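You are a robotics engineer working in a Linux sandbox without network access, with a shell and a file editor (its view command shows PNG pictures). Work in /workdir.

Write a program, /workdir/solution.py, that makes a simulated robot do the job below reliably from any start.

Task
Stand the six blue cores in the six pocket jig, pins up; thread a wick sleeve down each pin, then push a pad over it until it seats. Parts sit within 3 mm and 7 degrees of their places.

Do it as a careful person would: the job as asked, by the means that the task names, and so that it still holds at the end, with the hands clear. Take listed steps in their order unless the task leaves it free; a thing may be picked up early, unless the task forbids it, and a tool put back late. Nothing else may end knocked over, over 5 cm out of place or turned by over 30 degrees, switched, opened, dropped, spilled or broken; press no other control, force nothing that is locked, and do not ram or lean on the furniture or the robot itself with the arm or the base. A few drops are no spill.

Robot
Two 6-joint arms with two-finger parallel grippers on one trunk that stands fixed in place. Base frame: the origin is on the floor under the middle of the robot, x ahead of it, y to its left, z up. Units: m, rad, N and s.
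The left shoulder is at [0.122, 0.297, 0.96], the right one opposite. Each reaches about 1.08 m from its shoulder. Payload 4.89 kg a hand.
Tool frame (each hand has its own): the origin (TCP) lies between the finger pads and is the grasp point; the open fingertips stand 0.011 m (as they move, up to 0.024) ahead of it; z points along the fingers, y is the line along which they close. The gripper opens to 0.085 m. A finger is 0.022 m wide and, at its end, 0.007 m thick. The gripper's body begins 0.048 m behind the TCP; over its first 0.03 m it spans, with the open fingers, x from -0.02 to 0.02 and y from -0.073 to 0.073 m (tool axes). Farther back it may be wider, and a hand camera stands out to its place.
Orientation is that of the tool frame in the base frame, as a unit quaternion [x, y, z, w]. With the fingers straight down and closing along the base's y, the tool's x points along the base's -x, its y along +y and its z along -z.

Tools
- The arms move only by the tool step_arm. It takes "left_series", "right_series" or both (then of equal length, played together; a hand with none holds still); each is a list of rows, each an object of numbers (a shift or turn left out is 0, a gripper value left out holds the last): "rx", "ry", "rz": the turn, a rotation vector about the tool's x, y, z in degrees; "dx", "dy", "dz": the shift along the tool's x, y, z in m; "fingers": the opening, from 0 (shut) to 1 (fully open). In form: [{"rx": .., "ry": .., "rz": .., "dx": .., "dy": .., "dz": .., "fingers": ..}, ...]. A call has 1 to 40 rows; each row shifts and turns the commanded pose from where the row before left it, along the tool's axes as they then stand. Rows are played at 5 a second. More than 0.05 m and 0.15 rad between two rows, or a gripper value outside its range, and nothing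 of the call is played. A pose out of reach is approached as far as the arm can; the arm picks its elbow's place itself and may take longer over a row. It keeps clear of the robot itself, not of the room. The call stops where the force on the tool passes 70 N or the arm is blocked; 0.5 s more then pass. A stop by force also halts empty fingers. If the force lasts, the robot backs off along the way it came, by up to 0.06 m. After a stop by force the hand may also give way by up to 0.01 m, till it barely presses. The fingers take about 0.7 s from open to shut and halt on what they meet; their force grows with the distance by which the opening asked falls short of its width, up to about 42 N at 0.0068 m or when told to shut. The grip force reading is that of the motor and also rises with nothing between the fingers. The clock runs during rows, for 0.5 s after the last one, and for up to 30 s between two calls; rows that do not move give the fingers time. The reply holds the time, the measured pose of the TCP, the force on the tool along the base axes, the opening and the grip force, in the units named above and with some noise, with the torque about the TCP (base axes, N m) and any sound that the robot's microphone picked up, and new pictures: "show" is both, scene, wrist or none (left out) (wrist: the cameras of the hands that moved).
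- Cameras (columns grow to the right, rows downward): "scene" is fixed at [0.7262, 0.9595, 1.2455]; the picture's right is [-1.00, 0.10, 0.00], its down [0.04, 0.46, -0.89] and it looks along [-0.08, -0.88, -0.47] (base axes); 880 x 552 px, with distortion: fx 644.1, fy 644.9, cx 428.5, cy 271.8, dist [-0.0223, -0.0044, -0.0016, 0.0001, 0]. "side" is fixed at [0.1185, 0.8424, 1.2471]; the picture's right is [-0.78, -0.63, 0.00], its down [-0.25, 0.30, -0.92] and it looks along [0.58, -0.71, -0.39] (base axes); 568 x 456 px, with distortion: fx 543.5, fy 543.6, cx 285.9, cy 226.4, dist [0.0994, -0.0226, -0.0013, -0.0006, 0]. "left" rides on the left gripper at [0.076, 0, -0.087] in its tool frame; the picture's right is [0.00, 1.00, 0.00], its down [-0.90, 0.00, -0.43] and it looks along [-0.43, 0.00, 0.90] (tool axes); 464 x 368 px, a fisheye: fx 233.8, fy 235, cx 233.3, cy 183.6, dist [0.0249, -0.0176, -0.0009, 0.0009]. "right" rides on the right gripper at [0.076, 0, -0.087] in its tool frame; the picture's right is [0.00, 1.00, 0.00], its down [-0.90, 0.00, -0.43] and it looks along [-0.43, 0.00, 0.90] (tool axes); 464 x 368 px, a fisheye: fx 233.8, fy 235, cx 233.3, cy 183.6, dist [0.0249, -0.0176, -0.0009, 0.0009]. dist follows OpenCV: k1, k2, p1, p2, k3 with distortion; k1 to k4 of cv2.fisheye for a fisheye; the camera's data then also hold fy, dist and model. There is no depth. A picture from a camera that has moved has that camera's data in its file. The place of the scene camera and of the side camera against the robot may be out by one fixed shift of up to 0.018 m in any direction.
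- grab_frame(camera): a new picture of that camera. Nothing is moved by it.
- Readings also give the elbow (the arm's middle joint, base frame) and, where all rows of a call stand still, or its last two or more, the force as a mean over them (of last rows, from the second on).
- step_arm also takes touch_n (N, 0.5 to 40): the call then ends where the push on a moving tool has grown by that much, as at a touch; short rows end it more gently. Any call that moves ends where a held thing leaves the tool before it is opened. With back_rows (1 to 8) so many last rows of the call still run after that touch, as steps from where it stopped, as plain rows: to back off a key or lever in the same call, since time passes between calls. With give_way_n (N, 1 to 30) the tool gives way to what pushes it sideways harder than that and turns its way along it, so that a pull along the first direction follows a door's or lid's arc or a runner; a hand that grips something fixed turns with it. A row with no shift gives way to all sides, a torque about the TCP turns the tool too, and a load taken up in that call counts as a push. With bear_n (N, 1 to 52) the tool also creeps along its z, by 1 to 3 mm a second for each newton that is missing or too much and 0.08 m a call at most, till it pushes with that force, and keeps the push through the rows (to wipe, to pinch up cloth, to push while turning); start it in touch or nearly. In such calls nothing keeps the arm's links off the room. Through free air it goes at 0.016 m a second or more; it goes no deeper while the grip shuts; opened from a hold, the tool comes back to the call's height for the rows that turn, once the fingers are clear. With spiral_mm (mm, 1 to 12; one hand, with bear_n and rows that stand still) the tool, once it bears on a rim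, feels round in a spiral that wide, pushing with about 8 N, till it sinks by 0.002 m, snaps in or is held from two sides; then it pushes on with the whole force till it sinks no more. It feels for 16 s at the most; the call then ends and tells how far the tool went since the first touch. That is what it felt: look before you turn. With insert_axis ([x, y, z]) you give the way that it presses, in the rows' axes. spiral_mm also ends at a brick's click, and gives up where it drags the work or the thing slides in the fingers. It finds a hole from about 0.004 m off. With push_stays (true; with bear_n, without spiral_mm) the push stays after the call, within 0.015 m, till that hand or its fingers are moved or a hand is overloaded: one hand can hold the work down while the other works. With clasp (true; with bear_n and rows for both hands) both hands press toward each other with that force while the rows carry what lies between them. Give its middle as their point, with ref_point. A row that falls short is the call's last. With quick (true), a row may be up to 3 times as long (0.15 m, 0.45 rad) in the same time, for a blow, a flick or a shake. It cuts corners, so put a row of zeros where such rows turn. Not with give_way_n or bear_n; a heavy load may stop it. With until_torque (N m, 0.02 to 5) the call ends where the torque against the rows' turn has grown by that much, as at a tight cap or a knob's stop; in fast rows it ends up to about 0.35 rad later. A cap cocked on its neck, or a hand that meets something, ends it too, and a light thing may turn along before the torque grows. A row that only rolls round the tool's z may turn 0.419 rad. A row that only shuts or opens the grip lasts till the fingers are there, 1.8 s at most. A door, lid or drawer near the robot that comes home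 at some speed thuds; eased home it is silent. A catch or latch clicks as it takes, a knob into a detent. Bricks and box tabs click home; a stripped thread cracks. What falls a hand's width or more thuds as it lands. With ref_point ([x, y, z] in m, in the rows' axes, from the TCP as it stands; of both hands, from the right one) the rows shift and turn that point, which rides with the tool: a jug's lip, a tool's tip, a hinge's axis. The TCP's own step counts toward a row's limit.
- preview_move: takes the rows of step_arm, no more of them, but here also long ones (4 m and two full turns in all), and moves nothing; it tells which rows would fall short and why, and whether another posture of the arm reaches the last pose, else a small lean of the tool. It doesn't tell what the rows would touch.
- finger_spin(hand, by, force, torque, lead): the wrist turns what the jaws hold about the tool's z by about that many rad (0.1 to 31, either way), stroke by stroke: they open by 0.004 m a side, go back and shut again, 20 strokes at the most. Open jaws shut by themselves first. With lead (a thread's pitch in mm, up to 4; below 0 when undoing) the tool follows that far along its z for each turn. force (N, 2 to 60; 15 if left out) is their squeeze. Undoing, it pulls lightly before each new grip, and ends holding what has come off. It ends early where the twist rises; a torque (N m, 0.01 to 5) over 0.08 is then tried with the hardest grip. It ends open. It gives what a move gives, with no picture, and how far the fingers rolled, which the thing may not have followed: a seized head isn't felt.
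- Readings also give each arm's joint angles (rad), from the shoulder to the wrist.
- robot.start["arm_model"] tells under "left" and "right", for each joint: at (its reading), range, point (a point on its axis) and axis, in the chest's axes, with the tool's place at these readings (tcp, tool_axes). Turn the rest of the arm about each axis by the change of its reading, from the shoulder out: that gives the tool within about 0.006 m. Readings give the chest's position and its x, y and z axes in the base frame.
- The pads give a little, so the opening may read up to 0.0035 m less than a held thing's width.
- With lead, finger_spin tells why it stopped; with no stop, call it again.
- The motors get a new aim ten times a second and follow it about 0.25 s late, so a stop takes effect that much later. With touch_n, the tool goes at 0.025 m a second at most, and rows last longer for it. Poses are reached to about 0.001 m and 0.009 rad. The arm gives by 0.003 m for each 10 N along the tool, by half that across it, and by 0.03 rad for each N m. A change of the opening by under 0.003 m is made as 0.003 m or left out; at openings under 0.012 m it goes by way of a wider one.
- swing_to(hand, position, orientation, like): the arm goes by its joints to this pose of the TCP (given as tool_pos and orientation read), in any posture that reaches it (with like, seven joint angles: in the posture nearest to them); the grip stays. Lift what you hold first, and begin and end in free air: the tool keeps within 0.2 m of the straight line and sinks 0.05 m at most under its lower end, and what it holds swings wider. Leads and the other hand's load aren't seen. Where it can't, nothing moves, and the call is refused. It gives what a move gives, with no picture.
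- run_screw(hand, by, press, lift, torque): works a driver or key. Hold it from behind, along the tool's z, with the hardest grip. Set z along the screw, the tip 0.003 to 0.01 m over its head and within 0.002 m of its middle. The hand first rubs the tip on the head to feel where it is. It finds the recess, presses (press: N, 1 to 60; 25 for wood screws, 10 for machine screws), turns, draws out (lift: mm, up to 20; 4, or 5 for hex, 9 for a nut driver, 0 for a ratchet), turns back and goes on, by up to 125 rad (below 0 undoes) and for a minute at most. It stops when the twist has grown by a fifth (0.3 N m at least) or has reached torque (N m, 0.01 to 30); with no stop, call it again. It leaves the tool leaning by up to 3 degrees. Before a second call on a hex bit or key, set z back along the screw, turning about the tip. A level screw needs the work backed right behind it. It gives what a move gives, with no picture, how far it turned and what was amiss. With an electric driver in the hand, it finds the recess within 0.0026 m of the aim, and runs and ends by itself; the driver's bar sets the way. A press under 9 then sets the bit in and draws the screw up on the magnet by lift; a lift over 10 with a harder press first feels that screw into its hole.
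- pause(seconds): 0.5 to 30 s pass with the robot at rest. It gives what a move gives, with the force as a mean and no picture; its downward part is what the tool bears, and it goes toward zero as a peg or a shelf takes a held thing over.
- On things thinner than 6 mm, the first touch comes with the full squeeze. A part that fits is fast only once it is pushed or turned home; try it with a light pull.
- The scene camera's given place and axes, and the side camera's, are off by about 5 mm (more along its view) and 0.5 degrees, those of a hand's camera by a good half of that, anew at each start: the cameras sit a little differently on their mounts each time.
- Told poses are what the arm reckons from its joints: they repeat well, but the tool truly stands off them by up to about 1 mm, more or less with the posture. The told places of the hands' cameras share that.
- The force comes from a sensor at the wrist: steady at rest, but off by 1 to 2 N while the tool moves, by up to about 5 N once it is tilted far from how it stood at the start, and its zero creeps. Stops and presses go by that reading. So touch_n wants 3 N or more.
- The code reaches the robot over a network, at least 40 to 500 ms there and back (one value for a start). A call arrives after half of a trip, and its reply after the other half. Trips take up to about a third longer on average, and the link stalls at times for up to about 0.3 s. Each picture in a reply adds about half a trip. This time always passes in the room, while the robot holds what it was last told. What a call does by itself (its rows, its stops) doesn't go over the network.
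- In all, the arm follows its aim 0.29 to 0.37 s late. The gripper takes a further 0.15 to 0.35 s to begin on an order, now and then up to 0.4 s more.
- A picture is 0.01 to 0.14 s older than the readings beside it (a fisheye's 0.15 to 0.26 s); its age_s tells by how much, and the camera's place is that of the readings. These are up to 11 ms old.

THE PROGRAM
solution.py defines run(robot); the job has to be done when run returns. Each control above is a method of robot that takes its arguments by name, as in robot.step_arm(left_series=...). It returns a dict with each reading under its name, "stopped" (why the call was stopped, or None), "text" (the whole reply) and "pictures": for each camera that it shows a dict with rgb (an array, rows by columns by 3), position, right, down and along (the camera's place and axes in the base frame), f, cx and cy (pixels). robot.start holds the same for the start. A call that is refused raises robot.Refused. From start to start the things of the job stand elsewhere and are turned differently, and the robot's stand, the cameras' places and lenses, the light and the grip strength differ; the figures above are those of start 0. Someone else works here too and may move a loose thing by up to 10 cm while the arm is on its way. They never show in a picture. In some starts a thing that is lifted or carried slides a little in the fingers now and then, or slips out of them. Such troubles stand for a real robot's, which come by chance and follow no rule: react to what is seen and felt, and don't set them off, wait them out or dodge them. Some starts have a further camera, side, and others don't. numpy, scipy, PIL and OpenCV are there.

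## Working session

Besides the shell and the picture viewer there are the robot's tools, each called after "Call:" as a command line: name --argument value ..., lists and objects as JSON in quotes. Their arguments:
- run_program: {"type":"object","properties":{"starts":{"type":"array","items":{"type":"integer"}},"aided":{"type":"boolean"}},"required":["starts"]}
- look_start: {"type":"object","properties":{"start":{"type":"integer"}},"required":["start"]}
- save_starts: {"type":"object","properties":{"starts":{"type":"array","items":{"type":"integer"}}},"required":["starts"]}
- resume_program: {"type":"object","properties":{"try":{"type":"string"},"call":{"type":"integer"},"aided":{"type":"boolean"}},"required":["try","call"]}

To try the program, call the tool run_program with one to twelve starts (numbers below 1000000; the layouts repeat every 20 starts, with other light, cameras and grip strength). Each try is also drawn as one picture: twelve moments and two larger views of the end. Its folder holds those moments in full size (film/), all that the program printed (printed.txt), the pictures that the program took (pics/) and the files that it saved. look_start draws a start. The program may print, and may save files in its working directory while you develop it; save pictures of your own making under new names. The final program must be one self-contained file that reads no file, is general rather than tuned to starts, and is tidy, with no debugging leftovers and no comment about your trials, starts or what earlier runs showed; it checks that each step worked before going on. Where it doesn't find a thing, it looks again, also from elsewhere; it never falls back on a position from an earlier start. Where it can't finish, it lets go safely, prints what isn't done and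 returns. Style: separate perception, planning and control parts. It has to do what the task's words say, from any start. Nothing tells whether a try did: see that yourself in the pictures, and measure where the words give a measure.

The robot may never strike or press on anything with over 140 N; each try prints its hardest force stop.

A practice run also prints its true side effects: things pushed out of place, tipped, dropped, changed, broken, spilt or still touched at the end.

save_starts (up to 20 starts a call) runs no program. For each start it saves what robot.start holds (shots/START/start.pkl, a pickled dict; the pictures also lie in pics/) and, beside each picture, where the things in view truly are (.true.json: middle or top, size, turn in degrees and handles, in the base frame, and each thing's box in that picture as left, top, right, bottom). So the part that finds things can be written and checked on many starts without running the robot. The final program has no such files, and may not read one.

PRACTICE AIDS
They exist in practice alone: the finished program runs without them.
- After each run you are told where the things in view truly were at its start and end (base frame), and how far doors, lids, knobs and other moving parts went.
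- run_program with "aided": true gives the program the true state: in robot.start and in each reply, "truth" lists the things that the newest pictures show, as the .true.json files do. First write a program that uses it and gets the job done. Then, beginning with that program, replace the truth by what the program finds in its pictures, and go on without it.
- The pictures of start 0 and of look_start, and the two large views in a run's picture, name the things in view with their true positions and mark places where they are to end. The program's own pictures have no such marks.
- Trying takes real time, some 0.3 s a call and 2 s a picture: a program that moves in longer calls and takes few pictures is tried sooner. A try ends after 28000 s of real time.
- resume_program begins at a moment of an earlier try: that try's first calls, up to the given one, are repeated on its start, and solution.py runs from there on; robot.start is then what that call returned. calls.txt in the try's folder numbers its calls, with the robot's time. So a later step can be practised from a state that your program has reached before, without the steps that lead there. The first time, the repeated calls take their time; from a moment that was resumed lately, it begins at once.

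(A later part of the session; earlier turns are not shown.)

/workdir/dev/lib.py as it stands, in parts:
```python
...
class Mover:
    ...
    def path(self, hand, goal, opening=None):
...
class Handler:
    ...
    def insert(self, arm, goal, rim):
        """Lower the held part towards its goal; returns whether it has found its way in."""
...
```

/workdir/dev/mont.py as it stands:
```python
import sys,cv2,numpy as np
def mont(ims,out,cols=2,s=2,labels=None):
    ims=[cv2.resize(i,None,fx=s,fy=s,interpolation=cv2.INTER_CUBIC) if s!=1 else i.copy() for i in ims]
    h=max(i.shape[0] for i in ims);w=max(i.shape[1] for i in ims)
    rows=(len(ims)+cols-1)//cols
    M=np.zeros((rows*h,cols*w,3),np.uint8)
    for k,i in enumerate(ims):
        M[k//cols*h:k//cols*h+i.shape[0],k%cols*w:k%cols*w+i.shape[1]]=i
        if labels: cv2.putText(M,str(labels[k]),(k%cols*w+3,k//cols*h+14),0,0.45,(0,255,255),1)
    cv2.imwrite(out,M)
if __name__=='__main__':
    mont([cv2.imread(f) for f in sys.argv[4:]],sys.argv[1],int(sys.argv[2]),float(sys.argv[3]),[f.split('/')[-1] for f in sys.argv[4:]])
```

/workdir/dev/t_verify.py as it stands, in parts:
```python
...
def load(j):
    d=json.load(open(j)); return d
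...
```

View /tmp/m.png

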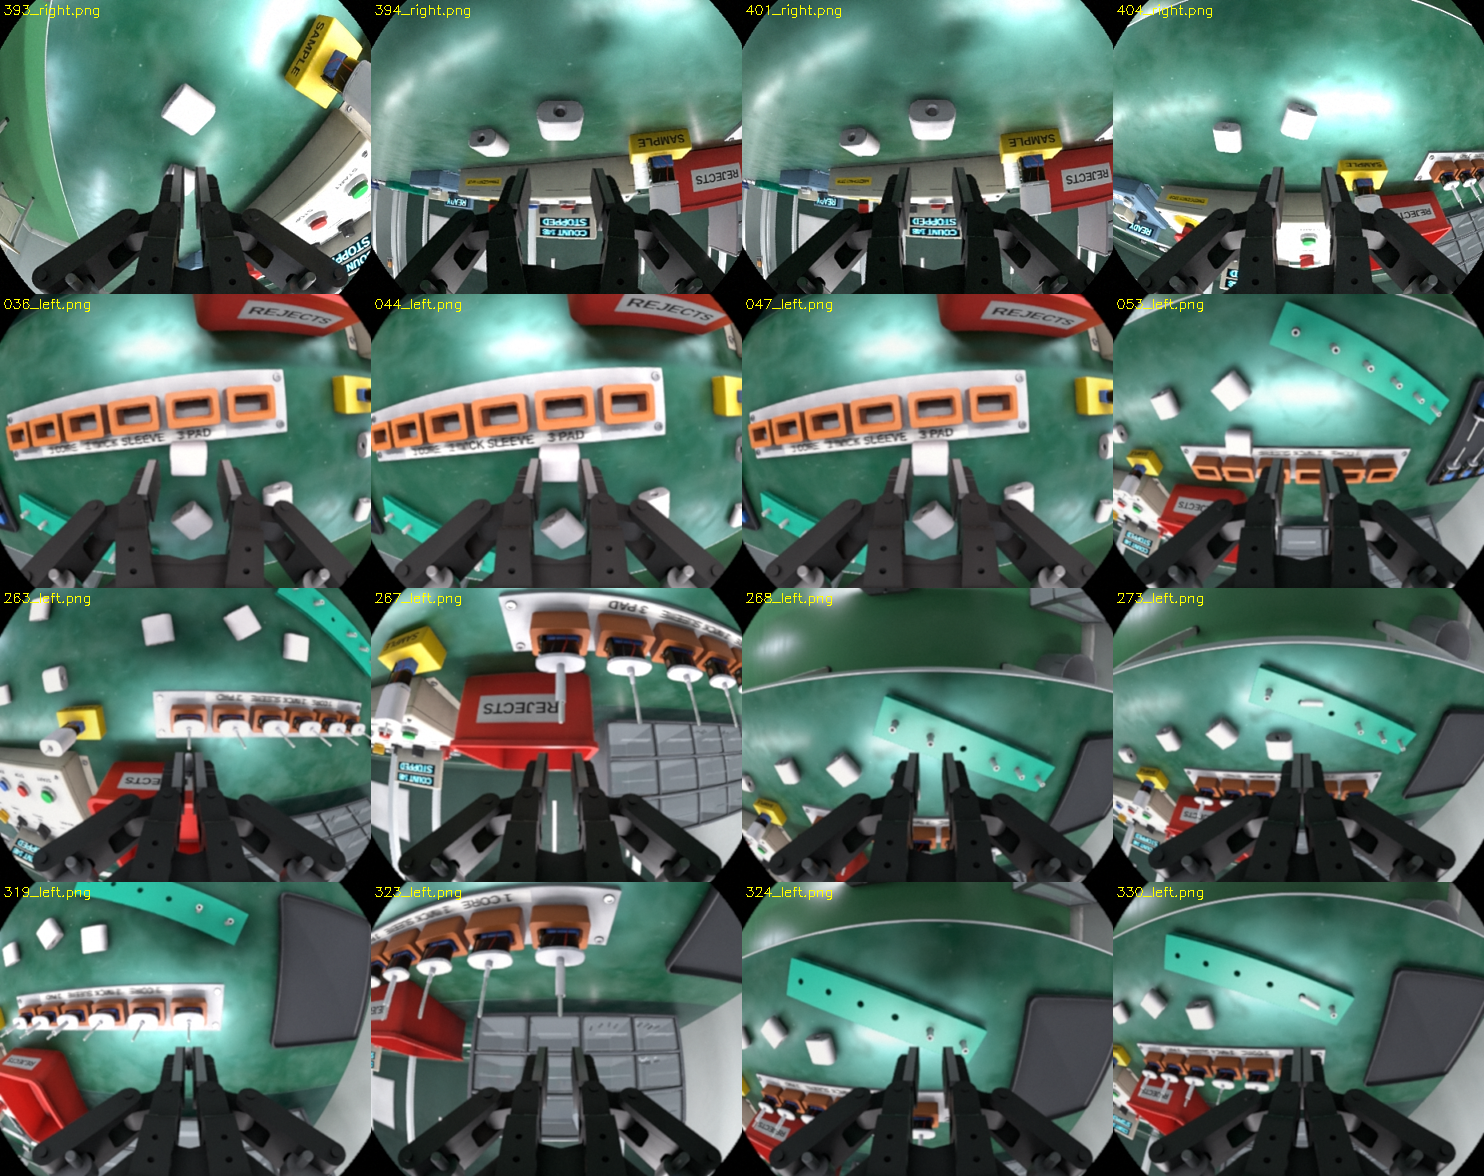

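View /tmp/m2.png

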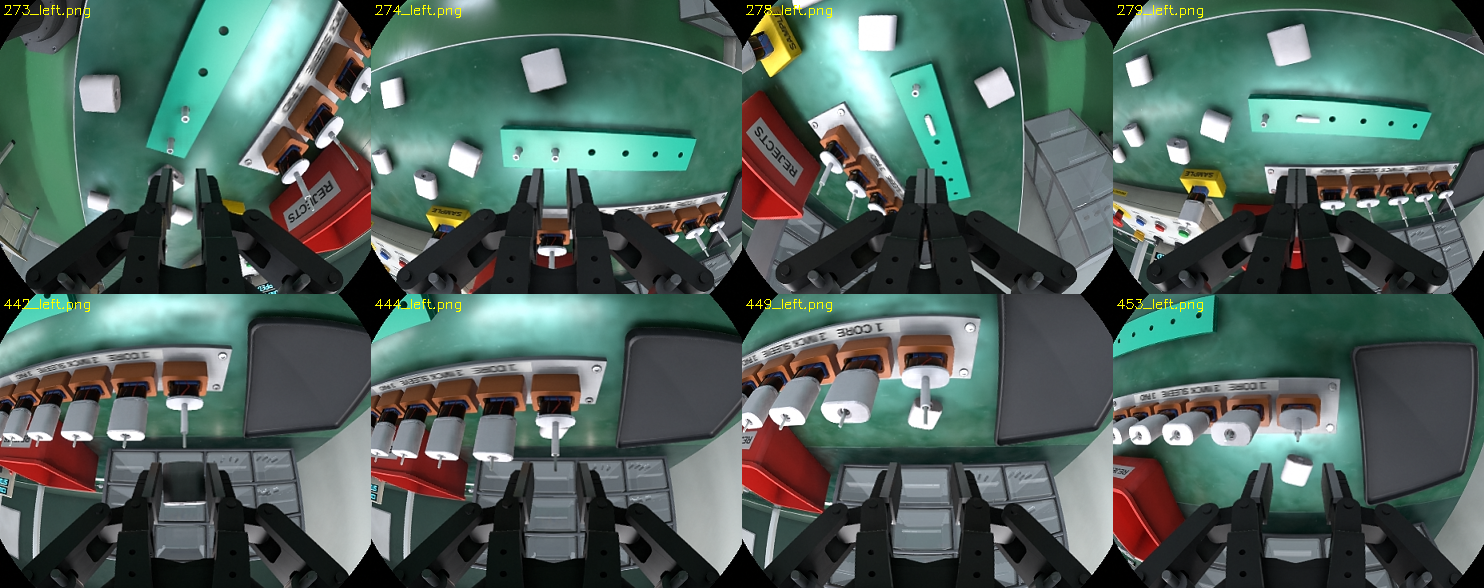

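Call:
run_program --starts '[520,521,522,523,524,525,526,527,528,529,530,531]' --aided false

```text
start 520: the program ran to its end; ended at 1365 s after 412 calls; force stops 0; side effects: none; picture: runs/026_start520/film.png
truly, at the start (base frame, m): blue core middle [0.725, 0.467, 0.773], turned 110.0 degrees; long wick sleeve middle [0.71, 0.253, 0.776], turned -83.0 degrees; blue core middle [0.741, 0.413, 0.773], turned 106.0 degrees; long wick sleeve middle [0.714, 0.219, 0.776], turned -83.0 degrees; blue core middle [0.756, 0.359, 0.773], turned 100.0 degrees; long wick sleeve middle [0.718, 0.186, 0.776], turned -83.0 degrees; blue core middle [0.816, 0.493, 0.773], turned -75.0 degrees; long wick sleeve middle [0.721, 0.152, 0.776], turned -83.0 degrees; blue core middle [0.832, 0.439, 0.773], turned -80.0 degrees; long wick sleeve middle [0.725, 0.118, 0.776], turned -83.0 degrees; blue core middle [0.847, 0.385, 0.773], turned -72.0 degrees; long wick sleeve middle [0.729, 0.084, 0.776], turned -83.0 degrees; bored pad middle [0.751, 0.014, 0.769], turned -89.0 degrees; bored pad middle [0.681, -0.107, 0.769], turned -91.0 degrees; bored pad middle [0.76, -0.051, 0.769], turned 137.0 degrees; bored pad middle [0.801, -0.196, 0.769], turned 148.0 degrees
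truly, at the end (base frame, m): blue core middle [0.84, 0.231, 0.806], turned -90.0 degrees; long wick sleeve middle [0.84, 0.136, 0.823], turned -81.0 degrees; blue core middle [0.84, 0.136, 0.806], turned -90.0 degrees; long wick sleeve middle [0.841, 0.088, 0.823], turned -80.0 degrees; blue core middle [0.84, 0.04, 0.806], turned -90.0 degrees; long wick sleeve middle [0.84, 0.04, 0.823], turned -79.0 degrees; blue core middle [0.84, 0.28, 0.806], turned -90.0 degrees; long wick sleeve middle [0.841, 0.28, 0.823], turned -84.0 degrees; blue core middle [0.84, 0.184, 0.806], turned -90.0 degrees; long wick sleeve middle [0.84, 0.231, 0.823], turned -69.0 degrees; blue core middle [0.84, 0.088, 0.806], turned -90.0 degrees; long wick sleeve middle [0.84, 0.184, 0.823], turned -90.0 degrees; bored pad middle [0.84, 0.231, 0.822], turned 89.0 degrees; bored pad middle [0.84, 0.04, 0.822], turned 89.0 degrees; bored pad middle [0.84, 0.184, 0.822], turned -90.0 degrees; bored pad middle [0.84, 0.28, 0.822], turned 91.0 degrees
All six cores stand in the jig, each with its sleeve and pad.

start 521: the program ran to its end; ended at 1622 s after 410 calls; force stops 0; side effects: none; picture: runs/026_start521/film.png
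truly, at the start (base frame, m): blue core middle [0.764, 0.386, 0.773], turned 111.0 degrees; long wick sleeve middle [0.684, 0.128, 0.776], turned -90.0 degrees; blue core middle [0.78, 0.333, 0.773], turned 107.0 degrees; long wick sleeve middle [0.684, 0.094, 0.776], turned -90.0 degrees; blue core middle [0.796, 0.279, 0.773], turned 100.0 degrees; long wick sleeve middle [0.684, 0.06, 0.776], turned -90.0 degrees; blue core middle [0.855, 0.413, 0.773], turned -75.0 degrees; long wick sleeve middle [0.685, 0.026, 0.776], turned -90.0 degrees; blue core middle [0.871, 0.36, 0.773], turned -80.0 degrees; blue core middle [0.887, 0.306, 0.773], turned -71.0 degrees; long wick sleeve middle [0.685, -0.042, 0.776], turned -90.0 degrees; bored pad middle [0.714, -0.144, 0.769], turned 16.0 degrees; bored pad middle [0.778, -0.292, 0.769], turned 38.0 degrees; bored pad middle [0.705, -0.396, 0.769], turned 12.0 degrees; bored pad middle [0.807, -0.134, 0.769], turned 33.0 degrees; bored pad middle [0.627, -0.228, 0.769], turned -150.0 degrees
truly, at the end (base frame, m): blue core middle [0.79, 0.131, 0.806], turned -90.0 degrees; long wick sleeve middle [0.79, 0.035, 0.823], turned -91.0 degrees; blue core middle [0.79, 0.036, 0.806], turned -90.0 degrees; long wick sleeve middle [0.79, -0.013, 0.823], turned -75.0 degrees; blue core middle [0.79, -0.06, 0.806], turned -90.0 degrees; long wick sleeve middle [0.79, -0.06, 0.823], turned -98.0 degrees; blue core middle [0.79, 0.179, 0.806], turned -90.0 degrees; long wick sleeve middle [0.79, 0.179, 0.823], turned -88.0 degrees; blue core middle [0.79, 0.084, 0.806], turned -90.0 degrees; long wick sleeve middle [0.79, 0.084, 0.823], turned -90.0 degrees; blue core middle [0.79, -0.013, 0.806], turned -90.0 degrees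; long wick sleeve middle [0.79, 0.132, 0.823], turned -92.0 degrees; bored pad middle [0.79, 0.131, 0.822], turned -90.0 degrees; bored pad middle [0.79, 0.084, 0.822], turned -89.0 degrees; bored pad middle [0.79, -0.06, 0.822], turned 90.0 degrees; bored pad middle [0.79, -0.013, 0.822], turned -89.0 degrees
Setback: the pad is missing from pocket 5.
All six cores stand in the jig, each with its sleeve and pad.

start 522: the program ran to its end; ended at 2267 s after 611 calls; force stops 0; side effects: none; picture: runs/026_start522/film.png
truly, at the start (base frame, m): blue core middle [0.612, 0.421, 0.773], turned 100.0 degrees; blue core middle [0.617, 0.365, 0.773], turned 96.0 degrees; blue core middle [0.623, 0.309, 0.773], turned 89.0 degrees; blue core middle [0.706, 0.43, 0.773], turned -86.0 degrees; blue core middle [0.712, 0.374, 0.773], turned -91.0 degrees; blue core middle [0.717, 0.318, 0.773], turned -82.0 degrees; long wick sleeve middle [0.676, -0.12, 0.776], turned -85.0 degrees; bored pad middle [0.672, -0.381, 0.769], turned -167.0 degrees; bored pad middle [0.623, 0.188, 0.769], turned 167.0 degrees; bored pad middle [0.591, 0.131, 0.769], turned 52.0 degrees; bored pad middle [0.679, 0.192, 0.769], turned -48.0 degrees; bored pad middle [0.865, 0.072, 0.769], turned 136.0 degrees; bored pad middle [0.572, -0.229, 0.769], turned 51.0 degrees; wick holder middle [0.668, -0.035, 0.766], turned -85.0 degrees; sample stand middle [0.745, -0.204, 0.806], turned -90.0 degrees; shallow core tray middle [0.664, 0.369, 0.767], turned -85.0 degrees
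truly, at the end (base frame, m): blue core middle [0.74, 0.132, 0.806], turned -91.0 degrees; blue core middle [0.74, 0.036, 0.806], turned -90.0 degrees; long wick sleeve middle [0.702, 0.043, 0.763], turned -172.0 degrees; blue core middle [0.74, -0.06, 0.806], turned -90.0 degrees; blue core middle [0.74, 0.083, 0.806], turned -90.0 degrees; blue core middle [0.74, -0.013, 0.806], turned -90.0 degrees; blue core middle [0.74, 0.18, 0.806], turned -90.0 degrees; bored pad middle [0.672, -0.381, 0.769], turned -167.0 degrees; bored pad middle [0.74, 0.132, 0.822], turned 90.0 degrees; bored pad middle [0.74, 0.083, 0.822], turned -90.0 degrees; bored pad middle [0.74, 0.036, 0.822], turned 91.0 degrees; bored pad middle [0.74, -0.013, 0.822], turned 89.0 degrees; bored pad middle [0.74, 0.18, 0.822], turned 90.0 degrees; shallow core tray middle [0.664, 0.369, 0.767], turned -85.0 degrees
truly, parts that move: middle third parts cabinet drawer slides from 0 (shut) to 125 (open) mm: 0 at the start, 0 to 0 on the way, 0 at the end; belt stop key slides from 0 (shut) to 5 (open) mm: -0 at the start, -0 to -0 on the way, -0 at the end; counter zero key slides from 0 (shut) to 5 (open) mm: -0 at the start, -0 to -0 on the way, -0 at the end; emergency stop slides from 0 (shut) to 9 (open) mm: -0 at the start, -0 to -0 on the way, -0 at the end; top left parts cabinet drawer slides from 0 (shut) to 125 (open) mm: 0 at the start, 0 to 0 on the way, 0 at the end; middle left parts cabinet drawer slides from 0 (shut) to 125 (open) mm: 0 at the start, 0 to 0 on the way, 0 at the end; belt start key slides from 0 (shut) to 5 (open) mm: -0 at the start, -0 to -0 on the way, -0 at the end; top third parts cabinet drawer slides from 0 (shut) to 125 (open) mm: 0 at the start, 0 to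 0 on the way, 0 at the end
Setback: the sleeve is missing from pocket 5.
Setback: no sleeve is within reach.
Setback: no sleeve is within reach.
Setback: no sleeve is within reach.
Setback: no sleeve is within reach.
Setback: no sleeve is within reach.
Setback: no sleeve is within reach.
Setback: no sleeve is within reach.
Setback: no sleeve is within reach.
Setback: no sleeve is within reach.
Setback: no sleeve is within reach.
Setback: no sleeve is within reach.
Setback: no sleeve is within reach.
Setback: no sleeve is within reach.
Setback: no sleeve is within reach.
Setback: no sleeve is within reach.
Setback: no sleeve is within reach.
Setback: no sleeve is within reach.
Setback: no sleeve is within reach.
Setback: no sleeve is within reach.
Setback: no sleeve is within reach.
Not done: pocket 1 has no sleeve, no pad.

start 523: the program ran to its end; ended at 1675 s after 464 calls; force stops 0; side effects: none; picture: runs/026_start523/film.png
truly, at the start (base frame, m): blue core middle [0.72, 0.518, 0.773], turned 104.0 degrees; blue core middle [0.73, 0.463, 0.773], turned 100.0 degrees; blue core middle [0.739, 0.408, 0.773], turned 94.0 degrees; blue core middle [0.814, 0.534, 0.773], turned -82.0 degrees; long wick sleeve middle [0.636, 0.145, 0.776], turned -100.0 degrees; blue core middle [0.823, 0.479, 0.773], turned -87.0 degrees; long wick sleeve middle [0.63, 0.111, 0.776], turned -100.0 degrees; blue core middle [0.833, 0.424, 0.773], turned -78.0 degrees; long wick sleeve middle [0.624, 0.078, 0.776], turned -100.0 degrees; bored pad middle [0.651, -0.028, 0.769], turned 19.0 degrees; bored pad middle [0.717, -0.057, 0.769], turned 109.0 degrees; bored pad middle [0.812, -0.24, 0.769], turned -150.0 degrees; bored pad middle [0.877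, 0.187, 0.769], turned -5.0 degrees; bored pad middle [0.782, -0.309, 0.769], turned 0.0 degrees; bored pad middle [0.679, -0.148, 0.769], turned 170.0 degrees; shallow core tray middle [0.777, 0.471, 0.767], turned -80.0 degrees
truly, at the end (base frame, m): blue core middle [0.79, 0.232, 0.806], turned -90.0 degrees; blue core middle [0.79, 0.136, 0.806], turned -90.0 degrees; blue core middle [0.79, 0.04, 0.806], turned -90.0 degrees; blue core middle [0.79, 0.28, 0.806], turned -90.0 degrees; blue core middle [0.79, 0.184, 0.806], turned -90.0 degrees; blue core middle [0.79, 0.088, 0.806], turned -89.0 degrees; bored pad middle [0.79, 0.232, 0.822], turned 91.0 degrees; bored pad middle [0.79, 0.28, 0.822], turned -90.0 degrees; bored pad middle [0.79, 0.136, 0.822], turned -90.0 degrees; bored pad middle [0.79, 0.04, 0.822], turned -93.0 degrees; bored pad middle [0.79, 0.088, 0.822], turned 90.0 degrees; bored pad middle [0.79, 0.184, 0.822], turned 90.0 degrees
truly, parts that move: middle right parts cabinet drawer slides from 0 (shut) to 125 (open) mm: 0 at the start, 0 to 0 on the way, 0 at the end; bottom right parts cabinet drawer slides from 0 (shut) to 125 (open) mm: 0 at the start, 0 to 0 on the way, 0 at the end; middle third parts cabinet drawer slides from 0 (shut) to 125 (open) mm: 0 at the start, 0 to 0 on the way, 0 at the end; belt stop key slides from 0 (shut) to 5 (open) mm: -0 at the start, -0 to -0 on the way, -0 at the end; counter zero key slides from 0 (shut) to 5 (open) mm: -0 at the start, -0 to -0 on the way, -0 at the end; middle second parts cabinet drawer slides from 0 (shut) to 125 (open) mm: 0 at the start, 0 to 0 on the way, 0 at the end; belt start key slides from 0 (shut) to 5 (open) mm: -0 at the start, -0 to -0 on the way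, -0 at the end; middle left parts cabinet drawer slides from 0 (shut) to 125 (open) mm: 0 at the start, 0 to 0 on the way, 0 at the end
Setback: a core is not where it was seen.
All six cores stand in the jig, each with its sleeve and pad.

start 524: the program ran to its end; ended at 1219 s after 370 calls; force stops 0; side effects: none; picture: runs/026_start524/film.png
truly, at the start (base frame, m): blue core middle [0.712, 0.428, 0.773], turned 84.0 degrees; blue core middle [0.701, 0.372, 0.773], turned 80.0 degrees; blue core middle [0.691, 0.317, 0.773], turned 73.0 degrees; blue core middle [0.805, 0.41, 0.773], turned -102.0 degrees; long wick sleeve middle [0.691, 0.046, 0.776], turned -92.0 degrees; blue core middle [0.794, 0.355, 0.773], turned -107.0 degrees; long wick sleeve middle [0.689, 0.012, 0.776], turned -92.0 degrees; blue core middle [0.784, 0.3, 0.773], turned -98.0 degrees; long wick sleeve middle [0.688, -0.022, 0.776], turned -92.0 degrees; bored pad middle [0.688, -0.225, 0.769], turned 35.0 degrees; bored pad middle [0.654, -0.102, 0.769], turned -148.0 degrees; bored pad middle [0.628, 0.005, 0.769], turned 117.0 degrees; bored pad middle [0.625, 0.096, 0.769], turned 22.0 degrees; bored pad middle [0.601, -0.315, 0.769], turned 163.0 degrees; bored pad middle [0.607, -0.236, 0.769], turned -37.0 degrees; shallow core tray middle [0.748, 0.364, 0.767], turned -101.0 degrees
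truly, at the end (base frame, m): blue core middle [0.79, 0.179, 0.806], turned -90.0 degrees; long wick sleeve middle [0.791, 0.036, 0.823], turned -82.0 degrees; blue core middle [0.79, 0.084, 0.806], turned -90.0 degrees; long wick sleeve middle [0.79, -0.012, 0.823], turned -91.0 degrees; blue core middle [0.79, -0.012, 0.806], turned -90.0 degrees; blue core middle [0.79, 0.131, 0.806], turned -90.0 degrees; long wick sleeve middle [0.79, 0.18, 0.823], turned -84.0 degrees; blue core middle [0.79, 0.036, 0.806], turned -90.0 degrees; long wick sleeve middle [0.79, 0.084, 0.823], turned -91.0 degrees; blue core middle [0.79, -0.061, 0.806], turned -90.0 degrees; long wick sleeve middle [0.79, 0.132, 0.823], turned -94.0 degrees; bored pad middle [0.79, 0.084, 0.822], turned 89.0 degrees; bored pad middle [0.79, 0.131, 0.822], turned 90.0 degrees; bored pad middle [0.79, 0.179, 0.822], turned -91.0 degrees; bored pad middle [0.79, -0.061, 0.822], turned -90.0 degrees; bored pad middle [0.79, -0.012, 0.822], turned 89.0 degrees
truly, parts that move: middle left parts cabinet drawer slides from 0 (shut) to 125 (open) mm: 0 at the start, 0 to 0 on the way, 0 at the end; bottom left parts cabinet drawer slides from 0 (shut) to 125 (open) mm: 0 at the start, 0 to 0 on the way, 0 at the end
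All six cores stand in the jig, each with its sleeve and pad.

start 525: the program ran to its end; ended at 1436 s after 402 calls; force stops 0; side effects: none; picture: runs/026_start525/film.png
truly, at the start (base frame, m): blue core middle [0.744, 0.408, 0.773], turned 97.0 degrees; long wick sleeve middle [0.691, 0.122, 0.776], turned -101.0 degrees; blue core middle [0.746, 0.352, 0.773], turned 92.0 degrees; long wick sleeve middle [0.685, 0.089, 0.776], turned -101.0 degrees; blue core middle [0.748, 0.296, 0.773], turned 86.0 degrees; long wick sleeve middle [0.679, 0.056, 0.776], turned -101.0 degrees; blue core middle [0.838, 0.411, 0.773], turned -89.0 degrees; long wick sleeve middle [0.672, 0.022, 0.776], turned -101.0 degrees; blue core middle [0.841, 0.355, 0.773], turned -94.0 degrees; long wick sleeve middle [0.666, -0.011, 0.776], turned -101.0 degrees; blue core middle [0.843, 0.3, 0.773], turned -86.0 degrees; long wick sleeve middle [0.66, -0.045, 0.776], turned -101.0 degrees; bored pad middle [0.642, -0.282, 0.769], turned -46.0 degrees; bored pad middle [0.589, -0.199, 0.769], turned -103.0 degrees; bored pad middle [0.787, -0.383, 0.769], turned -115.0 degrees; bored pad middle [0.719, -0.261, 0.769], turned -85.0 degrees
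truly, at the end (base frame, m): blue core middle [0.79, 0.084, 0.806], turned -90.0 degrees; long wick sleeve middle [0.79, -0.012, 0.823], turned -107.0 degrees; blue core middle [0.79, 0.036, 0.806], turned -90.0 degrees; blue core middle [0.79, -0.061, 0.806], turned -90.0 degrees; long wick sleeve middle [0.79, 0.179, 0.823], turned -113.0 degrees; blue core middle [0.79, 0.179, 0.806], turned -90.0 degrees; long wick sleeve middle [0.79, 0.132, 0.823], turned -102.0 degrees; blue core middle [0.79, 0.132, 0.806], turned -90.0 degrees; long wick sleeve middle [0.79, 0.084, 0.823], turned -124.0 degrees; blue core middle [0.79, -0.012, 0.806], turned -90.0 degrees; long wick sleeve middle [0.79, 0.036, 0.823], turned -102.0 degrees; bored pad middle [0.79, 0.036, 0.822], turned -90.0 degrees; bored pad middle [0.79, 0.132, 0.822], turned 90.0 degrees; bored pad middle [0.79, -0.012, 0.822], turned 90.0 degrees; bored pad middle [0.79, 0.084, 0.822], turned 92.0 degrees; bored pad middle [0.79, -0.061, 0.822], turned 90.0 degrees
Setback: a core is not where it was seen.
All six cores stand in the jig, each with its sleeve and pad.

start 526: the program ran to its end; ended at 1461 s after 425 calls; force stops 0; side effects: none; picture: runs/026_start526/film.png
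truly, at the start (base frame, m): blue core middle [0.871, 0.412, 0.773], turned 90.0 degrees; long wick sleeve middle [0.775, 0.145, 0.776], turned -90.0 degrees; blue core middle [0.867, 0.357, 0.773], turned 86.0 degrees; long wick sleeve middle [0.775, 0.111, 0.776], turned -90.0 degrees; blue core middle [0.863, 0.301, 0.773], turned 79.0 degrees; long wick sleeve middle [0.775, 0.077, 0.776], turned -90.0 degrees; blue core middle [0.966, 0.405, 0.773], turned -96.0 degrees; long wick sleeve middle [0.775, 0.043, 0.776], turned -90.0 degrees; blue core middle [0.962, 0.35, 0.773], turned -101.0 degrees; long wick sleeve middle [0.775, 0.009, 0.776], turned -90.0 degrees; blue core middle [0.957, 0.294, 0.773], turned -92.0 degrees; long wick sleeve middle [0.775, -0.025, 0.776], turned -90.0 degrees; bored pad middle [0.834, 0.076, 0.769], turned -136.0 degrees; bored pad middle [0.716, 0.112, 0.769], turned -93.0 degrees; bored pad middle [0.87, -0.345, 0.769], turned -131.0 degrees; bored pad middle [0.704, -0.092, 0.769], turned 159.0 degrees
truly, at the end (base frame, m): blue core middle [0.89, 0.18, 0.806], turned -91.0 degrees; blue core middle [0.89, 0.131, 0.806], turned -89.0 degrees; blue core middle [0.89, 0.083, 0.806], turned -90.0 degrees; blue core middle [0.89, 0.036, 0.806], turned -90.0 degrees; blue core middle [0.89, -0.012, 0.806], turned -90.0 degrees; blue core middle [0.89, -0.061, 0.806], turned -90.0 degrees; bored pad middle [0.89, -0.061, 0.822], turned 89.0 degrees; bored pad middle [0.89, -0.012, 0.822], turned 91.0 degrees; bored pad middle [0.89, 0.083, 0.822], turned 89.0 degrees; bored pad middle [0.89, 0.131, 0.822], turned -91.0 degrees; bored pad middle [0.89, 0.18, 0.822], turned -92.0 degrees; bored pad middle [0.89, 0.036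, 0.822], turned -90.0 degrees
All six cores stand in the jig, each with its sleeve and pad.

start 527: the program ran to its end; ended at 1236 s after 372 calls; force stops 0; side effects: none; picture: runs/026_start527/film.png
truly, at the start (base frame, m): blue core middle [0.743, 0.377, 0.773], turned 112.0 degrees; long wick sleeve middle [0.725, 0.145, 0.776], turned -90.0 degrees; blue core middle [0.76, 0.323, 0.773], turned 108.0 degrees; long wick sleeve middle [0.725, 0.111, 0.776], turned -90.0 degrees; blue core middle [0.777, 0.27, 0.773], turned 101.0 degrees; long wick sleeve middle [0.725, 0.077, 0.776], turned -90.0 degrees; blue core middle [0.834, 0.405, 0.773], turned -74.0 degrees; long wick sleeve middle [0.725, 0.043, 0.776], turned -90.0 degrees; blue core middle [0.85, 0.351, 0.773], turned -79.0 degrees; long wick sleeve middle [0.725, 0.009, 0.776], turned -90.0 degrees; blue core middle [0.867, 0.298, 0.773], turned -71.0 degrees; long wick sleeve middle [0.725, -0.025, 0.776], turned -90.0 degrees; bored pad middle [0.794, 0.031, 0.772], turned 80.0 degrees; bored pad middle [0.776, -0.188, 0.769], turned -3.0 degrees; bored pad middle [0.805, -0.361, 0.769], turned -66.0 degrees; bored pad middle [0.667, 0.034, 0.769], turned 68.0 degrees
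truly, at the end (base frame, m): blue core middle [0.84, 0.132, 0.806], turned -90.0 degrees; long wick sleeve middle [0.84, 0.084, 0.823], turned -90.0 degrees; blue core middle [0.84, 0.036, 0.806], turned -90.0 degrees; long wick sleeve middle [0.84, 0.036, 0.823], turned -88.0 degrees; blue core middle [0.84, -0.06, 0.806], turned -90.0 degrees; long wick sleeve middle [0.84, -0.012, 0.823], turned -89.0 degrees; blue core middle [0.84, 0.18, 0.806], turned -90.0 degrees; blue core middle [0.84, 0.084, 0.806], turned -90.0 degrees; blue core middle [0.84, -0.012, 0.806], turned -90.0 degrees; bored pad middle [0.84, 0.18, 0.822], turned -89.0 degrees; bored pad middle [0.84, 0.084, 0.822], turned -90.0 degrees; bored pad middle [0.84, -0.012, 0.822], turned 88.0 degrees; bored pad middle [0.84, -0.06, 0.822], turned -91.0 degrees; bored pad middle [0.84, 0.132, 0.822], turned -87.0 degrees; bored pad middle [0.84, 0.036, 0.822], turned 91.0 degrees
All six cores stand in the jig, each with its sleeve and pad.

start 528: the program ran to its end; ended at 1265 s after 381 calls; force stops 0; side effects: none; picture: runs/026_start528/film.png
truly, at the start (base frame, m): blue core middle [0.663, 0.424, 0.773], turned 94.0 degrees; long wick sleeve middle [0.603, 0.11, 0.776], turned -93.0 degrees; blue core middle [0.663, 0.368, 0.773], turned 90.0 degrees; long wick sleeve middle [0.601, 0.076, 0.776], turned -93.0 degrees; blue core middle [0.662, 0.312, 0.773], turned 83.0 degrees; long wick sleeve middle [0.599, 0.042, 0.776], turned -93.0 degrees; blue core middle [0.758, 0.423, 0.773], turned -92.0 degrees; long wick sleeve middle [0.597, 0.008, 0.776], turned -93.0 degrees; blue core middle [0.757, 0.367, 0.773], turned -97.0 degrees; long wick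 sleeve middle [0.595, -0.026, 0.776], turned -93.0 degrees; blue core middle [0.757, 0.311, 0.773], turned -88.0 degrees; long wick sleeve middle [0.593, -0.06, 0.776], turned -93.0 degrees; bored pad middle [0.615, -0.164, 0.769], turned -167.0 degrees; bored pad middle [0.613, -0.293, 0.769], turned -6.0 degrees; bored pad middle [0.533, 0.092, 0.769], turned 163.0 degrees; bored pad middle [0.726, -0.119, 0.769], turned 16.0 degrees
truly, at the end (base frame, m): blue core middle [0.69, 0.132, 0.806], turned -90.0 degrees; long wick sleeve middle [0.69, -0.012, 0.823], turned -89.0 degrees; blue core middle [0.69, 0.036, 0.806], turned -90.0 degrees; blue core middle [0.69, -0.061, 0.806], turned -90.0 degrees; long wick sleeve middle [0.69, 0.18, 0.823], turned -100.0 degrees; blue core middle [0.69, 0.18, 0.806], turned -90.0 degrees; blue core middle [0.69, 0.084, 0.806], turned -90.0 degrees; long wick sleeve middle [0.69, 0.084, 0.823], turned -100.0 degrees; blue core middle [0.69, -0.012, 0.806], turned -90.0 degrees; long wick sleeve middle [0.69, 0.036, 0.823], turned -100.0 degrees; bored pad middle [0.69, 0.18, 0.822], turned 89.0 degrees; bored pad middle [0.69, -0.012, 0.822], turned 90.0 degrees; bored pad middle [0.69, -0.061, 0.822], turned 87.0 degrees; bored pad middle [0.69, 0.084, 0.822], turned 89.0 degrees; bored pad middle [0.69, 0.036, 0.822], turned -92.0 degrees; bored pad middle [0.69, 0.132, 0.822], turned -94.0 degrees
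truly, parts that move: middle second parts cabinet drawer slides from 0 (shut) to 125 (open) mm: 0 at the start, 0 to 0 on the way, 0 at the end; bottom second parts cabinet drawer slides from 0 (shut) to 125 (open) mm: 0 at the start, 0 to 0 on the way, 0 at the end; middle left parts cabinet drawer slides from 0 (shut) to 125 (open) mm: 0 at the start, 0 to 0 on the way, 0 at the end; bottom left parts cabinet drawer slides from 0 (shut) to 125 (open) mm: 0 at the start, 0 to 0 on the way, 0 at the end
All six cores stand in the jig, each with its sleeve and pad.

start 529: the program ran to its end; ended at 1580 s after 475 calls; force stops 0; side effects: none; picture: runs/026_start529/film.png
truly, at the start (base frame, m): blue core middle [0.813, 0.47, 0.773], turned 103.0 degrees; blue core middle [0.822, 0.415, 0.773], turned 99.0 degrees; blue core middle [0.83, 0.36, 0.773], turned 92.0 degrees; long wick sleeve middle [0.755, 0.188, 0.776], turned -108.0 degrees; blue core middle [0.907, 0.485, 0.773], turned -83.0 degrees; blue core middle [0.915, 0.429, 0.773], turned -88.0 degrees; blue core middle [0.924, 0.374, 0.773], turned -79.0 degrees; bored pad middle [0.705, -0.115, 0.769], turned 50.0 degrees; bored pad middle [0.805, -0.14, 0.769], turned -100.0 degrees; bored pad middle [0.769, 0.005, 0.769], turned 83.0 degrees; bored pad middle [0.984, 0.146, 0.769], turned 118.0 degrees; bored pad middle [0.756, -0.31, 0.769], turned -128.0 degrees; bored pad middle [0.905, -0.08, 0.769], turned 142.0 degrees; wick holder middle [0.75, 0.172, 0.766], turned -108.0 degrees; sample stand middle [0.895, -0.154, 0.806], turned -90.0 degrees; shallow core tray middle [0.869, 0.422, 0.767], turned -81.0 degrees
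truly, at the end (base frame, m): blue core middle [0.89, 0.133, 0.806], turned -90.0 degrees; blue core middle [0.89, 0.086, 0.806], turned -90.0 degrees; blue core middle [0.89, -0.01, 0.806], turned -90.0 degrees; long wick sleeve middle [0.89, 0.086, 0.823], turned -108.0 degrees; blue core middle [0.89, 0.229, 0.806], turned -90.0 degrees; blue core middle [0.89, 0.182, 0.806], turned -90.0 degrees; blue core middle [0.89, 0.038, 0.806], turned -90.0 degrees; bored pad middle [0.89, 0.086, 0.822], turned 90.0 degrees; bored pad middle [0.89, 0.133, 0.822], turned 89.0 degrees; bored pad middle [0.89, 0.182, 0.822], turned -90.0 degrees; bored pad middle [0.89, -0.01, 0.822], turned 90.0 degrees; bored pad middle [0.89, 0.229, 0.822], turned -90.0 degrees; bored pad middle [0.89, 0.038, 0.822], turned 90.0 degrees; reservoir pad middle [0.27, 0.781, 0.675], turned 20.0 degrees
truly, parts that move: middle right parts cabinet drawer slides from 0 (shut) to 125 (open) mm: 0 at the start, 0 to 0 on the way, 0 at the end; bottom right parts cabinet drawer slides from 0 (shut) to 125 (open) mm: 0 at the start, 0 to 0 on the way, 0 at the end; middle third parts cabinet drawer slides from 0 (shut) to 125 (open) mm: 0 at the start, 0 to 0 on the way, 0 at the end; belt stop key slides from 0 (shut) to 5 (open) mm: -0 at the start, -0 to -0 on the way, -0 at the end; counter zero key slides from 0 (shut) to 5 (open) mm: -0 at the start, -0 to -0 on the way, -0 at the end; top third parts cabinet drawer slides from 0 (shut) to 125 (open) mm: 0 at the start, 0 to 0 on the way, 0 at the end; belt start key slides from 0 (shut) to 5 (open) mm: -0 at the start, -0 to -0 on the way, -0 at the end; top right parts cabinet drawer slides from 0 (shut) to 125 (open) mm: 0 at the start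, 0 to 0 on the way, 0 at the end
Setback: a sleeve has slipped out of the left hand.
Setback: a pad has slipped out of the right hand.
All six cores stand in the jig, each with its sleeve and pad.

start 530: the program ran to its end; ended at 1533 s after 392 calls; force stops 0; side effects: none; picture: runs/026_start530/film.png
truly, at the start (base frame, m): blue core middle [0.775, 0.4, 0.773], turned 103.0 degrees; blue core middle [0.783, 0.345, 0.773], turned 99.0 degrees; blue core middle [0.792, 0.29, 0.773], turned 93.0 degrees; blue core middle [0.868, 0.415, 0.773], turned -82.0 degrees; blue core middle [0.877, 0.36, 0.773], turned -87.0 degrees; blue core middle [0.886, 0.304, 0.773], turned -79.0 degrees; bored pad middle [0.674, -0.16, 0.769], turned 97.0 degrees; bored pad middle [0.731, 0.064, 0.769], turned -25.0 degrees; bored pad middle [0.678, -0.297, 0.769], turned -89.0 degrees; bored pad middle [0.617, 0.012, 0.769], turned 22.0 degrees; bored pad middle [0.864, 0.124, 0.769], turned -81.0 degrees; bored pad middle [0.629, -0.089, 0.769], turned 86.0 degrees; wick holder middle [0.675, 0.06, 0.766], turned -90.0 degrees; shallow core tray middle [0.83, 0.352, 0.767], turned -81.0 degrees; sample stand middle [0.795, -0.204, 0.806], turned -90.0 degrees
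truly, at the end (base frame, m): blue core middle [0.79, 0.132, 0.806], turned -90.0 degrees; long wick sleeve middle [0.79, 0.036, 0.823], turned -89.0 degrees; blue core middle [0.79, 0.036, 0.806], turned -90.0 degrees; blue core middle [0.79, -0.06, 0.806], turned -90.0 degrees; blue core middle [0.79, 0.18, 0.806], turned -90.0 degrees; blue core middle [0.79, 0.084, 0.806], turned -90.0 degrees; long wick sleeve middle [0.79, 0.084, 0.823], turned -83.0 degrees; blue core middle [0.79, -0.012, 0.806], turned -90.0 degrees; long wick sleeve middle [0.79, 0.132, 0.823], turned -90.0 degrees; bored pad middle [0.79, 0.084, 0.822], turned -92.0 degrees; bored pad middle [0.79, -0.06, 0.822], turned 90.0 degrees; bored pad middle [0.79, 0.036, 0.822], turned 90.0 degrees; bored pad middle [0.79, 0.18, 0.822], turned 90.0 degrees; bored pad middle [0.79, -0.012, 0.822], turned -88.0 degrees; bored pad middle [0.79, 0.132, 0.822], turned -90.0 degrees
truly, parts that move: middle third parts cabinet drawer slides from 0 (shut) to 125 (open) mm: 0 at the start, 0 to 0 on the way, 0 at the end; middle right parts cabinet drawer slides from 0 (shut) to 125 (open) mm: 0 at the start, 0 to 0 on the way, 0 at the end; bottom third parts cabinet drawer slides from 0 (shut) to 125 (open) mm: 0 at the start, 0 to 0 on the way, 0 at the end; middle second parts cabinet drawer slides from 0 (shut) to 125 (open) mm: 0 at the start, 0 to 0 on the way, 0 at the end; bottom second parts cabinet drawer slides from 0 (shut) to 125 (open) mm: 0 at the start, 0 to 0 on the way, 0 at the end; bottom left parts cabinet drawer slides from 0 (shut) to 125 (open) mm: 0 at the start, 0 to 0 on the way, 0 at the end; middle left parts cabinet drawer slides from 0 (shut) to 125 (open) mm: 0 at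 the start, 0 to 0 on the way, 0 at the end
All six cores stand in the jig, each with its sleeve and pad.

start 531: the program ran to its end; ended at 1400 s after 397 calls; force stops 0; side effects: none; picture: runs/026_start531/film.png
truly, at the start (base frame, m): blue core middle [0.705, 0.42, 0.773], turned 72.0 degrees; long wick sleeve middle [0.604, 0.102, 0.776], turned -89.0 degrees; blue core middle [0.684, 0.368, 0.773], turned 68.0 degrees; long wick sleeve middle [0.604, 0.068, 0.776], turned -89.0 degrees; blue core middle [0.662, 0.316, 0.773], turned 61.0 degrees; long wick sleeve middle [0.605, 0.034, 0.776], turned -89.0 degrees; blue core middle [0.793, 0.384, 0.773], turned -114.0 degrees; long wick sleeve middle [0.605, 0.0, 0.776], turned -89.0 degrees; blue core middle [0.771, 0.332, 0.773], turned -119.0 degrees; long wick sleeve middle [0.605, -0.034, 0.776], turned -89.0 degrees; blue core middle [0.75, 0.28, 0.773], turned -110.0 degrees; long wick sleeve middle [0.606, -0.068, 0.776], turned -89.0 degrees; bored pad middle [0.589, -0.127, 0.769], turned -93.0 degrees; bored pad middle [0.578, -0.253, 0.769], turned -53.0 degrees; bored pad middle [0.616, -0.188, 0.769], turned 120.0 degrees; bored pad middle [0.832, 0.066, 0.769], turned -126.0 degrees
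truly, at the end (base frame, m): blue core middle [0.69, 0.18, 0.806], turned -90.0 degrees; long wick sleeve middle [0.69, -0.012, 0.823], turned -96.0 degrees; blue core middle [0.69, 0.084, 0.806], turned -90.0 degrees; long wick sleeve middle [0.69, -0.06, 0.823], turned -85.0 degrees; blue core middle [0.69, -0.012, 0.806], turned -90.0 degrees; long wick sleeve middle [0.69, 0.18, 0.823], turned -93.0 degrees; blue core middle [0.69, 0.132, 0.806], turned -92.0 degrees; long wick sleeve middle [0.69, 0.132, 0.823], turned -83.0 degrees; blue core middle [0.69, 0.036, 0.806], turned -90.0 degrees; long wick sleeve middle [0.69, 0.084, 0.823], turned -89.0 degrees; blue core middle [0.69, -0.06, 0.806], turned -90.0 degrees; long wick sleeve middle [0.69, 0.036, 0.823], turned -94.0 degrees; bored pad middle [0.69, 0.132, 0.822], turned -90.0 degrees; bored pad middle [0.69, 0.036, 0.822], turned 90.0 degrees; bored pad middle [0.69, 0.084, 0.822], turned -90.0 degrees; bored pad middle [0.69, -0.06, 0.822], turned 92.0 degrees
Setback: a pad is not where it was seen.
All six cores stand in the jig, each with its sleeve and pad.
```

```bash
cd /workdir; python3 - <<'EOF'
import sys,glob,os,json,numpy as np
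sys.path.insert(0,'dev')
from t_verify import *
for run,lo,hi in (('026_start522',215,330),('026_start521',330,470)):
    js=sorted(glob.glob(f'/workdir/runs/{run}/pics/*_left.json')+glob.glob(f'/workdir/runs/{run}/pics/*_right.json'),key=os.path.basename)
    print(run)
    for j in js:
        n=int(os.path.basename(j)[:3])
        if lo<n<hi:
            d=load(j); print(os.path.basename(j)[:5],*np.round(d['position'],2),'|',*np.round(d['along'],1),end='; ')
    print()
EOF
```

```text
026_start522
219_l 0.66 0.18 0.98 | 0.4 0.0 -0.9; 223_l 0.64 0.18 0.88 | 1.0 -0.0 -0.3; 225_r 0.59 0.02 0.93 | 0.4 -0.0 -0.9; 230_r 0.66 0.11 0.99 | 0.4 0.0 -0.9; 233_r 0.64 0.13 0.88 | 1.0 -0.0 -0.3; 234_r 0.66 0.07 0.88 | 0.8 0.6 -0.3; 235_r 0.66 0.19 0.88 | 0.8 -0.6 -0.3; 236_r 0.7 0.03 0.96 | 0.2 0.6 -0.8; 237_r 0.69 0.13 0.95 | 0.4 0.0 -0.9; 238_r 0.72 0.18 0.98 | 0.1 -0.4 -0.9; 239_r 0.65 -0.14 1.03 | 0.3 -0.0 -1.0; 241_r 0.65 -0.32 1.03 | 0.3 -0.0 -1.0; 242_r 0.65 -0.48 1.03 | 0.3 0.0 -1.0; 244_l 0.65 0.03 1.03 | 0.3 0.0 -1.0; 245_l 0.65 0.21 1.02 | 0.3 0.0 -1.0; 246_l 0.65 0.39 1.03 | 0.3 0.0 -1.0; 247_l 0.76 0.35 1.03 | 0.3 -0.0 -1.0; 249_r 0.64 -0.09 0.91 | 0.2 0.6 -0.8; 251_r 0.59 -0.02 0.91 | 0.6 -0.0 -0.8; 252_r 0.64 0.05 0.91 | 0.2 -0.6 -0.8; 253_r 0.59 -0.02 0.93 | 0.4 0.0 -0.9; 257_r 0.66 0.13 0.98 | 0.4 0.0 -0.9; 261_r 0.64 0.13 0.88 | 1.0 0.0 -0.3; 262_r 0.59 -0.05 0.93 | 0.4 0.0 -0.9; 267_r 0.66 0.08 0.98 | 0.4 -0.0 -0.9; 271_r 0.64 0.08 0.88 | 1.0 0.0 -0.3; 272_r 0.65 -0.16 0.91 | 0.2 0.6 -0.8; 273_r 0.6 -0.09 0.91 | 0.7 -0.0 -0.8; 274_r 0.65 -0.02 0.91 | 0.2 -0.6 -0.8; 275_r 0.6 -0.09 0.93 | 0.4 0.0 -0.9; 280_r 0.66 0.03 0.98 | 0.4 0.0 -0.9; 282_r 0.66 0.03 0.98 | 0.4 0.0 -0.9; 286_r 0.64 0.04 0.88 | 1.0 -0.0 -0.3; 287_r 0.6 -0.12 0.93 | 0.4 0.0 -0.9; 291_r 0.66 -0.01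 0.98 | 0.4 -0.0 -0.9; 295_r 0.64 -0.01 0.88 | 1.0 0.0 -0.3; 298_l 0.67 -0.04 0.91 | 0.2 0.6 -0.8; 299_l 0.58 0.04 0.88 | 0.8 -0.0 -0.6; 300_l 0.62 0.13 0.88 | 0.5 -0.6 -0.6; 301_l 0.67 -0.06 1.01 | 0.1 0.4 -0.9; 302_l 0.67 0.12 1.01 | 0.1 0.4 -0.9; 303_l 0.67 0.3 1.01 | 0.1 0.4 -0.9; 304_l 0.78 0.26 1.01 | 0.2 0.4 -0.9; 306_r 0.67 -0.23 1.01 | 0.1 0.4 -0.9; 307_r 0.67 -0.41 1.01 | 0.1 0.4 -0.9; 309_r 0.67 -0.57 1.01 | 0.1 0.4 -0.9; 311_l 0.67 -0.04 0.91 | 0.2 0.6 -0.8; 312_l 0.58 0.04 0.88 | 0.8 0.0 -0.6; 313_l 0.63 0.13 0.89 | 0.5 -0.6 -0.6; 314_l 0.67 0.12 1.01 | 0.1 -0.4 -0.9; 315_l 0.67 0.3 1.01 | 0.1 -0.4 -0.9; 316_l 0.67 0.48 1.01 | 0.1 -0.4 -0.9; 317_l 0.78 0.44 1.01 | 0.1 -0.4 -0.9; 319_r 0.67 -0.05 1.01 | 0.1 -0.4 -0.9; 320_r 0.67 -0.23 1.01 | 0.1 -0.4 -0.9; 321_r 0.67 -0.39 1.01 | 0.2 -0.4 -0.9; 324_l 0.67 -0.04 0.91 | 0.2 0.6 -0.8; 325_l 0.58 0.04 0.88 | 0.8 0.0 -0.6; 326_l 0.63 0.13 0.89 | 0.5 -0.6 -0.6; 327_l 0.65 0.03 1.03 | 0.3 0.0 -1.0; 328_l 0.65 0.21 1.03 | 0.3 -0.0 -1.0; 329_l 0.65 0.39 1.03 | 0.3 0.0 -1.0; 
026_start521
331_r 0.69 0.13 0.94 | 0.6 -0.0 -0.8; 332_r 0.65 0.21 0.93 | 0.7 -0.4 -0.6; 333_r 0.7 -0.14 1.03 | 0.3 -0.0 -1.0; 334_r 0.7 -0.32 1.03 | 0.3 -0.0 -1.0; 335_r 0.7 -0.48 1.03 | 0.3 0.0 -1.0; 337_l 0.7 0.03 1.03 | 0.3 -0.0 -1.0; 338_l 0.7 0.21 1.03 | 0.3 -0.0 -1.0; 339_l 0.7 0.39 1.03 | 0.3 -0.0 -1.0; 340_l 0.81 0.35 1.02 | 0.3 0.0 -1.0; 343_r 0.7 -0.17 0.9 | 0.2 0.6 -0.8; 344_r 0.65 -0.1 0.9 | 0.6 -0.0 -0.8; 345_r 0.7 -0.03 0.9 | 0.2 -0.6 -0.8; 346_r 0.63 -0.03 0.83 | 0.7 -0.6 -0.3; 350_r 0.63 -0.02 0.83 | 0.7 -0.6 -0.3; 351_r 0.76 0.13 1.0 | 0.4 -0.0 -0.9; 353_r 0.76 0.13 0.98 | 0.3 -0.0 -0.9; 357_r 0.71 0.13 0.91 | 0.8 0.0 -0.6; 358_r 0.72 0.13 0.96 | 0.7 -0.0 -0.7; 367_l 0.71 0.13 0.91 | 0.8 -0.0 -0.6; 368_l 0.72 0.13 0.96 | 0.7 -0.0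 -0.7; 374_r 0.69 -0.32 0.9 | 0.2 0.6 -0.8; 375_r 0.65 -0.26 0.9 | 0.6 0.0 -0.8; 376_r 0.69 -0.19 0.9 | 0.2 -0.6 -0.8; 377_r 0.64 -0.16 0.83 | 0.6 -0.8 -0.3; 382_r 0.64 -0.15 0.83 | 0.6 -0.8 -0.3; 383_r 0.77 0.08 1.0 | 0.3 -0.0 -0.9; 385_r 0.77 0.08 0.98 | 0.3 -0.0 -0.9; 389_r 0.72 0.08 0.91 | 0.8 -0.0 -0.6; 390_r 0.72 0.08 0.96 | 0.7 -0.0 -0.7; 395_r 0.6 -0.3 0.9 | 0.2 0.6 -0.8; 396_r 0.55 -0.23 0.9 | 0.6 -0.0 -0.8; 397_r 0.6 -0.16 0.9 | 0.2 -0.6 -0.8; 398_r 0.69 -0.34 0.83 | -0.5 0.8 -0.3; 403_r 0.69 -0.34 0.83 | -0.5 0.8 -0.3; 404_r 0.76 0.03 1.0 | 0.3 0.0 -0.9; 406_r 0.76 0.03 0.98 | 0.3 -0.0 -0.9; 410_r 0.71 0.04 0.91 | 0.8 -0.0 -0.6; 411_r 0.72 0.03 0.96 | 0.7 -0.0 -0.7; 416_r 0.79 -0.4 0.84 | -0.5 0.8 -0.3; 420_r 0.78 -0.4 0.83 | -0.5 0.8 -0.3; 421_r 0.77 -0.01 1.0 | 0.3 -0.0 -0.9; 424_r 0.77 -0.01 0.98 | 0.3 0.0 -0.9; 428_r 0.71 -0.01 0.91 | 0.8 0.0 -0.6; 429_r 0.72 -0.01 0.96 | 0.7 -0.0 -0.7; 434_r 0.68 -0.47 0.9 | 0.2 0.6 -0.8; 435_r 0.63 -0.4 0.9 | 0.7 -0.0 -0.8; 436_r 0.68 -0.33 0.9 | 0.2 -0.6 -0.8; 437_r 0.73 -0.52 0.83 | -0.2 0.9 -0.3; 441_r 0.73 -0.52 0.83 | -0.2 0.9 -0.3; 442_r 0.76 -0.06 1.0 | 0.3 -0.0 -0.9; 445_r 0.76 -0.06 0.99 | 0.3 0.0 -0.9; 449_r 0.71 -0.06 0.91 | 0.8 -0.0 -0.6; 450_r 0.72 -0.06 0.96 | 0.7 0.0 -0.7; 455_r 0.64 -0.06 0.91 | 1.0 0.0 -0.3; 456_r 0.72 -0.06 0.96 | 0.7 -0.0 -0.7; 457_r 0.64 -0.01 0.91 | 1.0 0.0 -0.3; 458_r 0.72 -0.01 0.96 | 0.7 -0.0 -0.7; 459_r 0.71 0.04 0.91 | 0.8 0.0 -0.6; 460_r 0.72 0.03 0.96 | 0.7 -0.0 -0.7; 461_r 0.71 0.08 0.91 | 0.8 0.0 -0.6; 462_r 0.72 0.08 0.96 | 0.7 -0.0 -0.7; 463_r 0.71 0.13 0.91 | 0.8 -0.0 -0.6; 464_r 0.72 0.13 0.96 | 0.7 -0.0 -0.7; 465_r 0.71 0.18 0.91 | 0.8 0.0 -0.6; 466_r 0.7 0.18 0.94 | 0.8 -0.0 -0.6; 
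```

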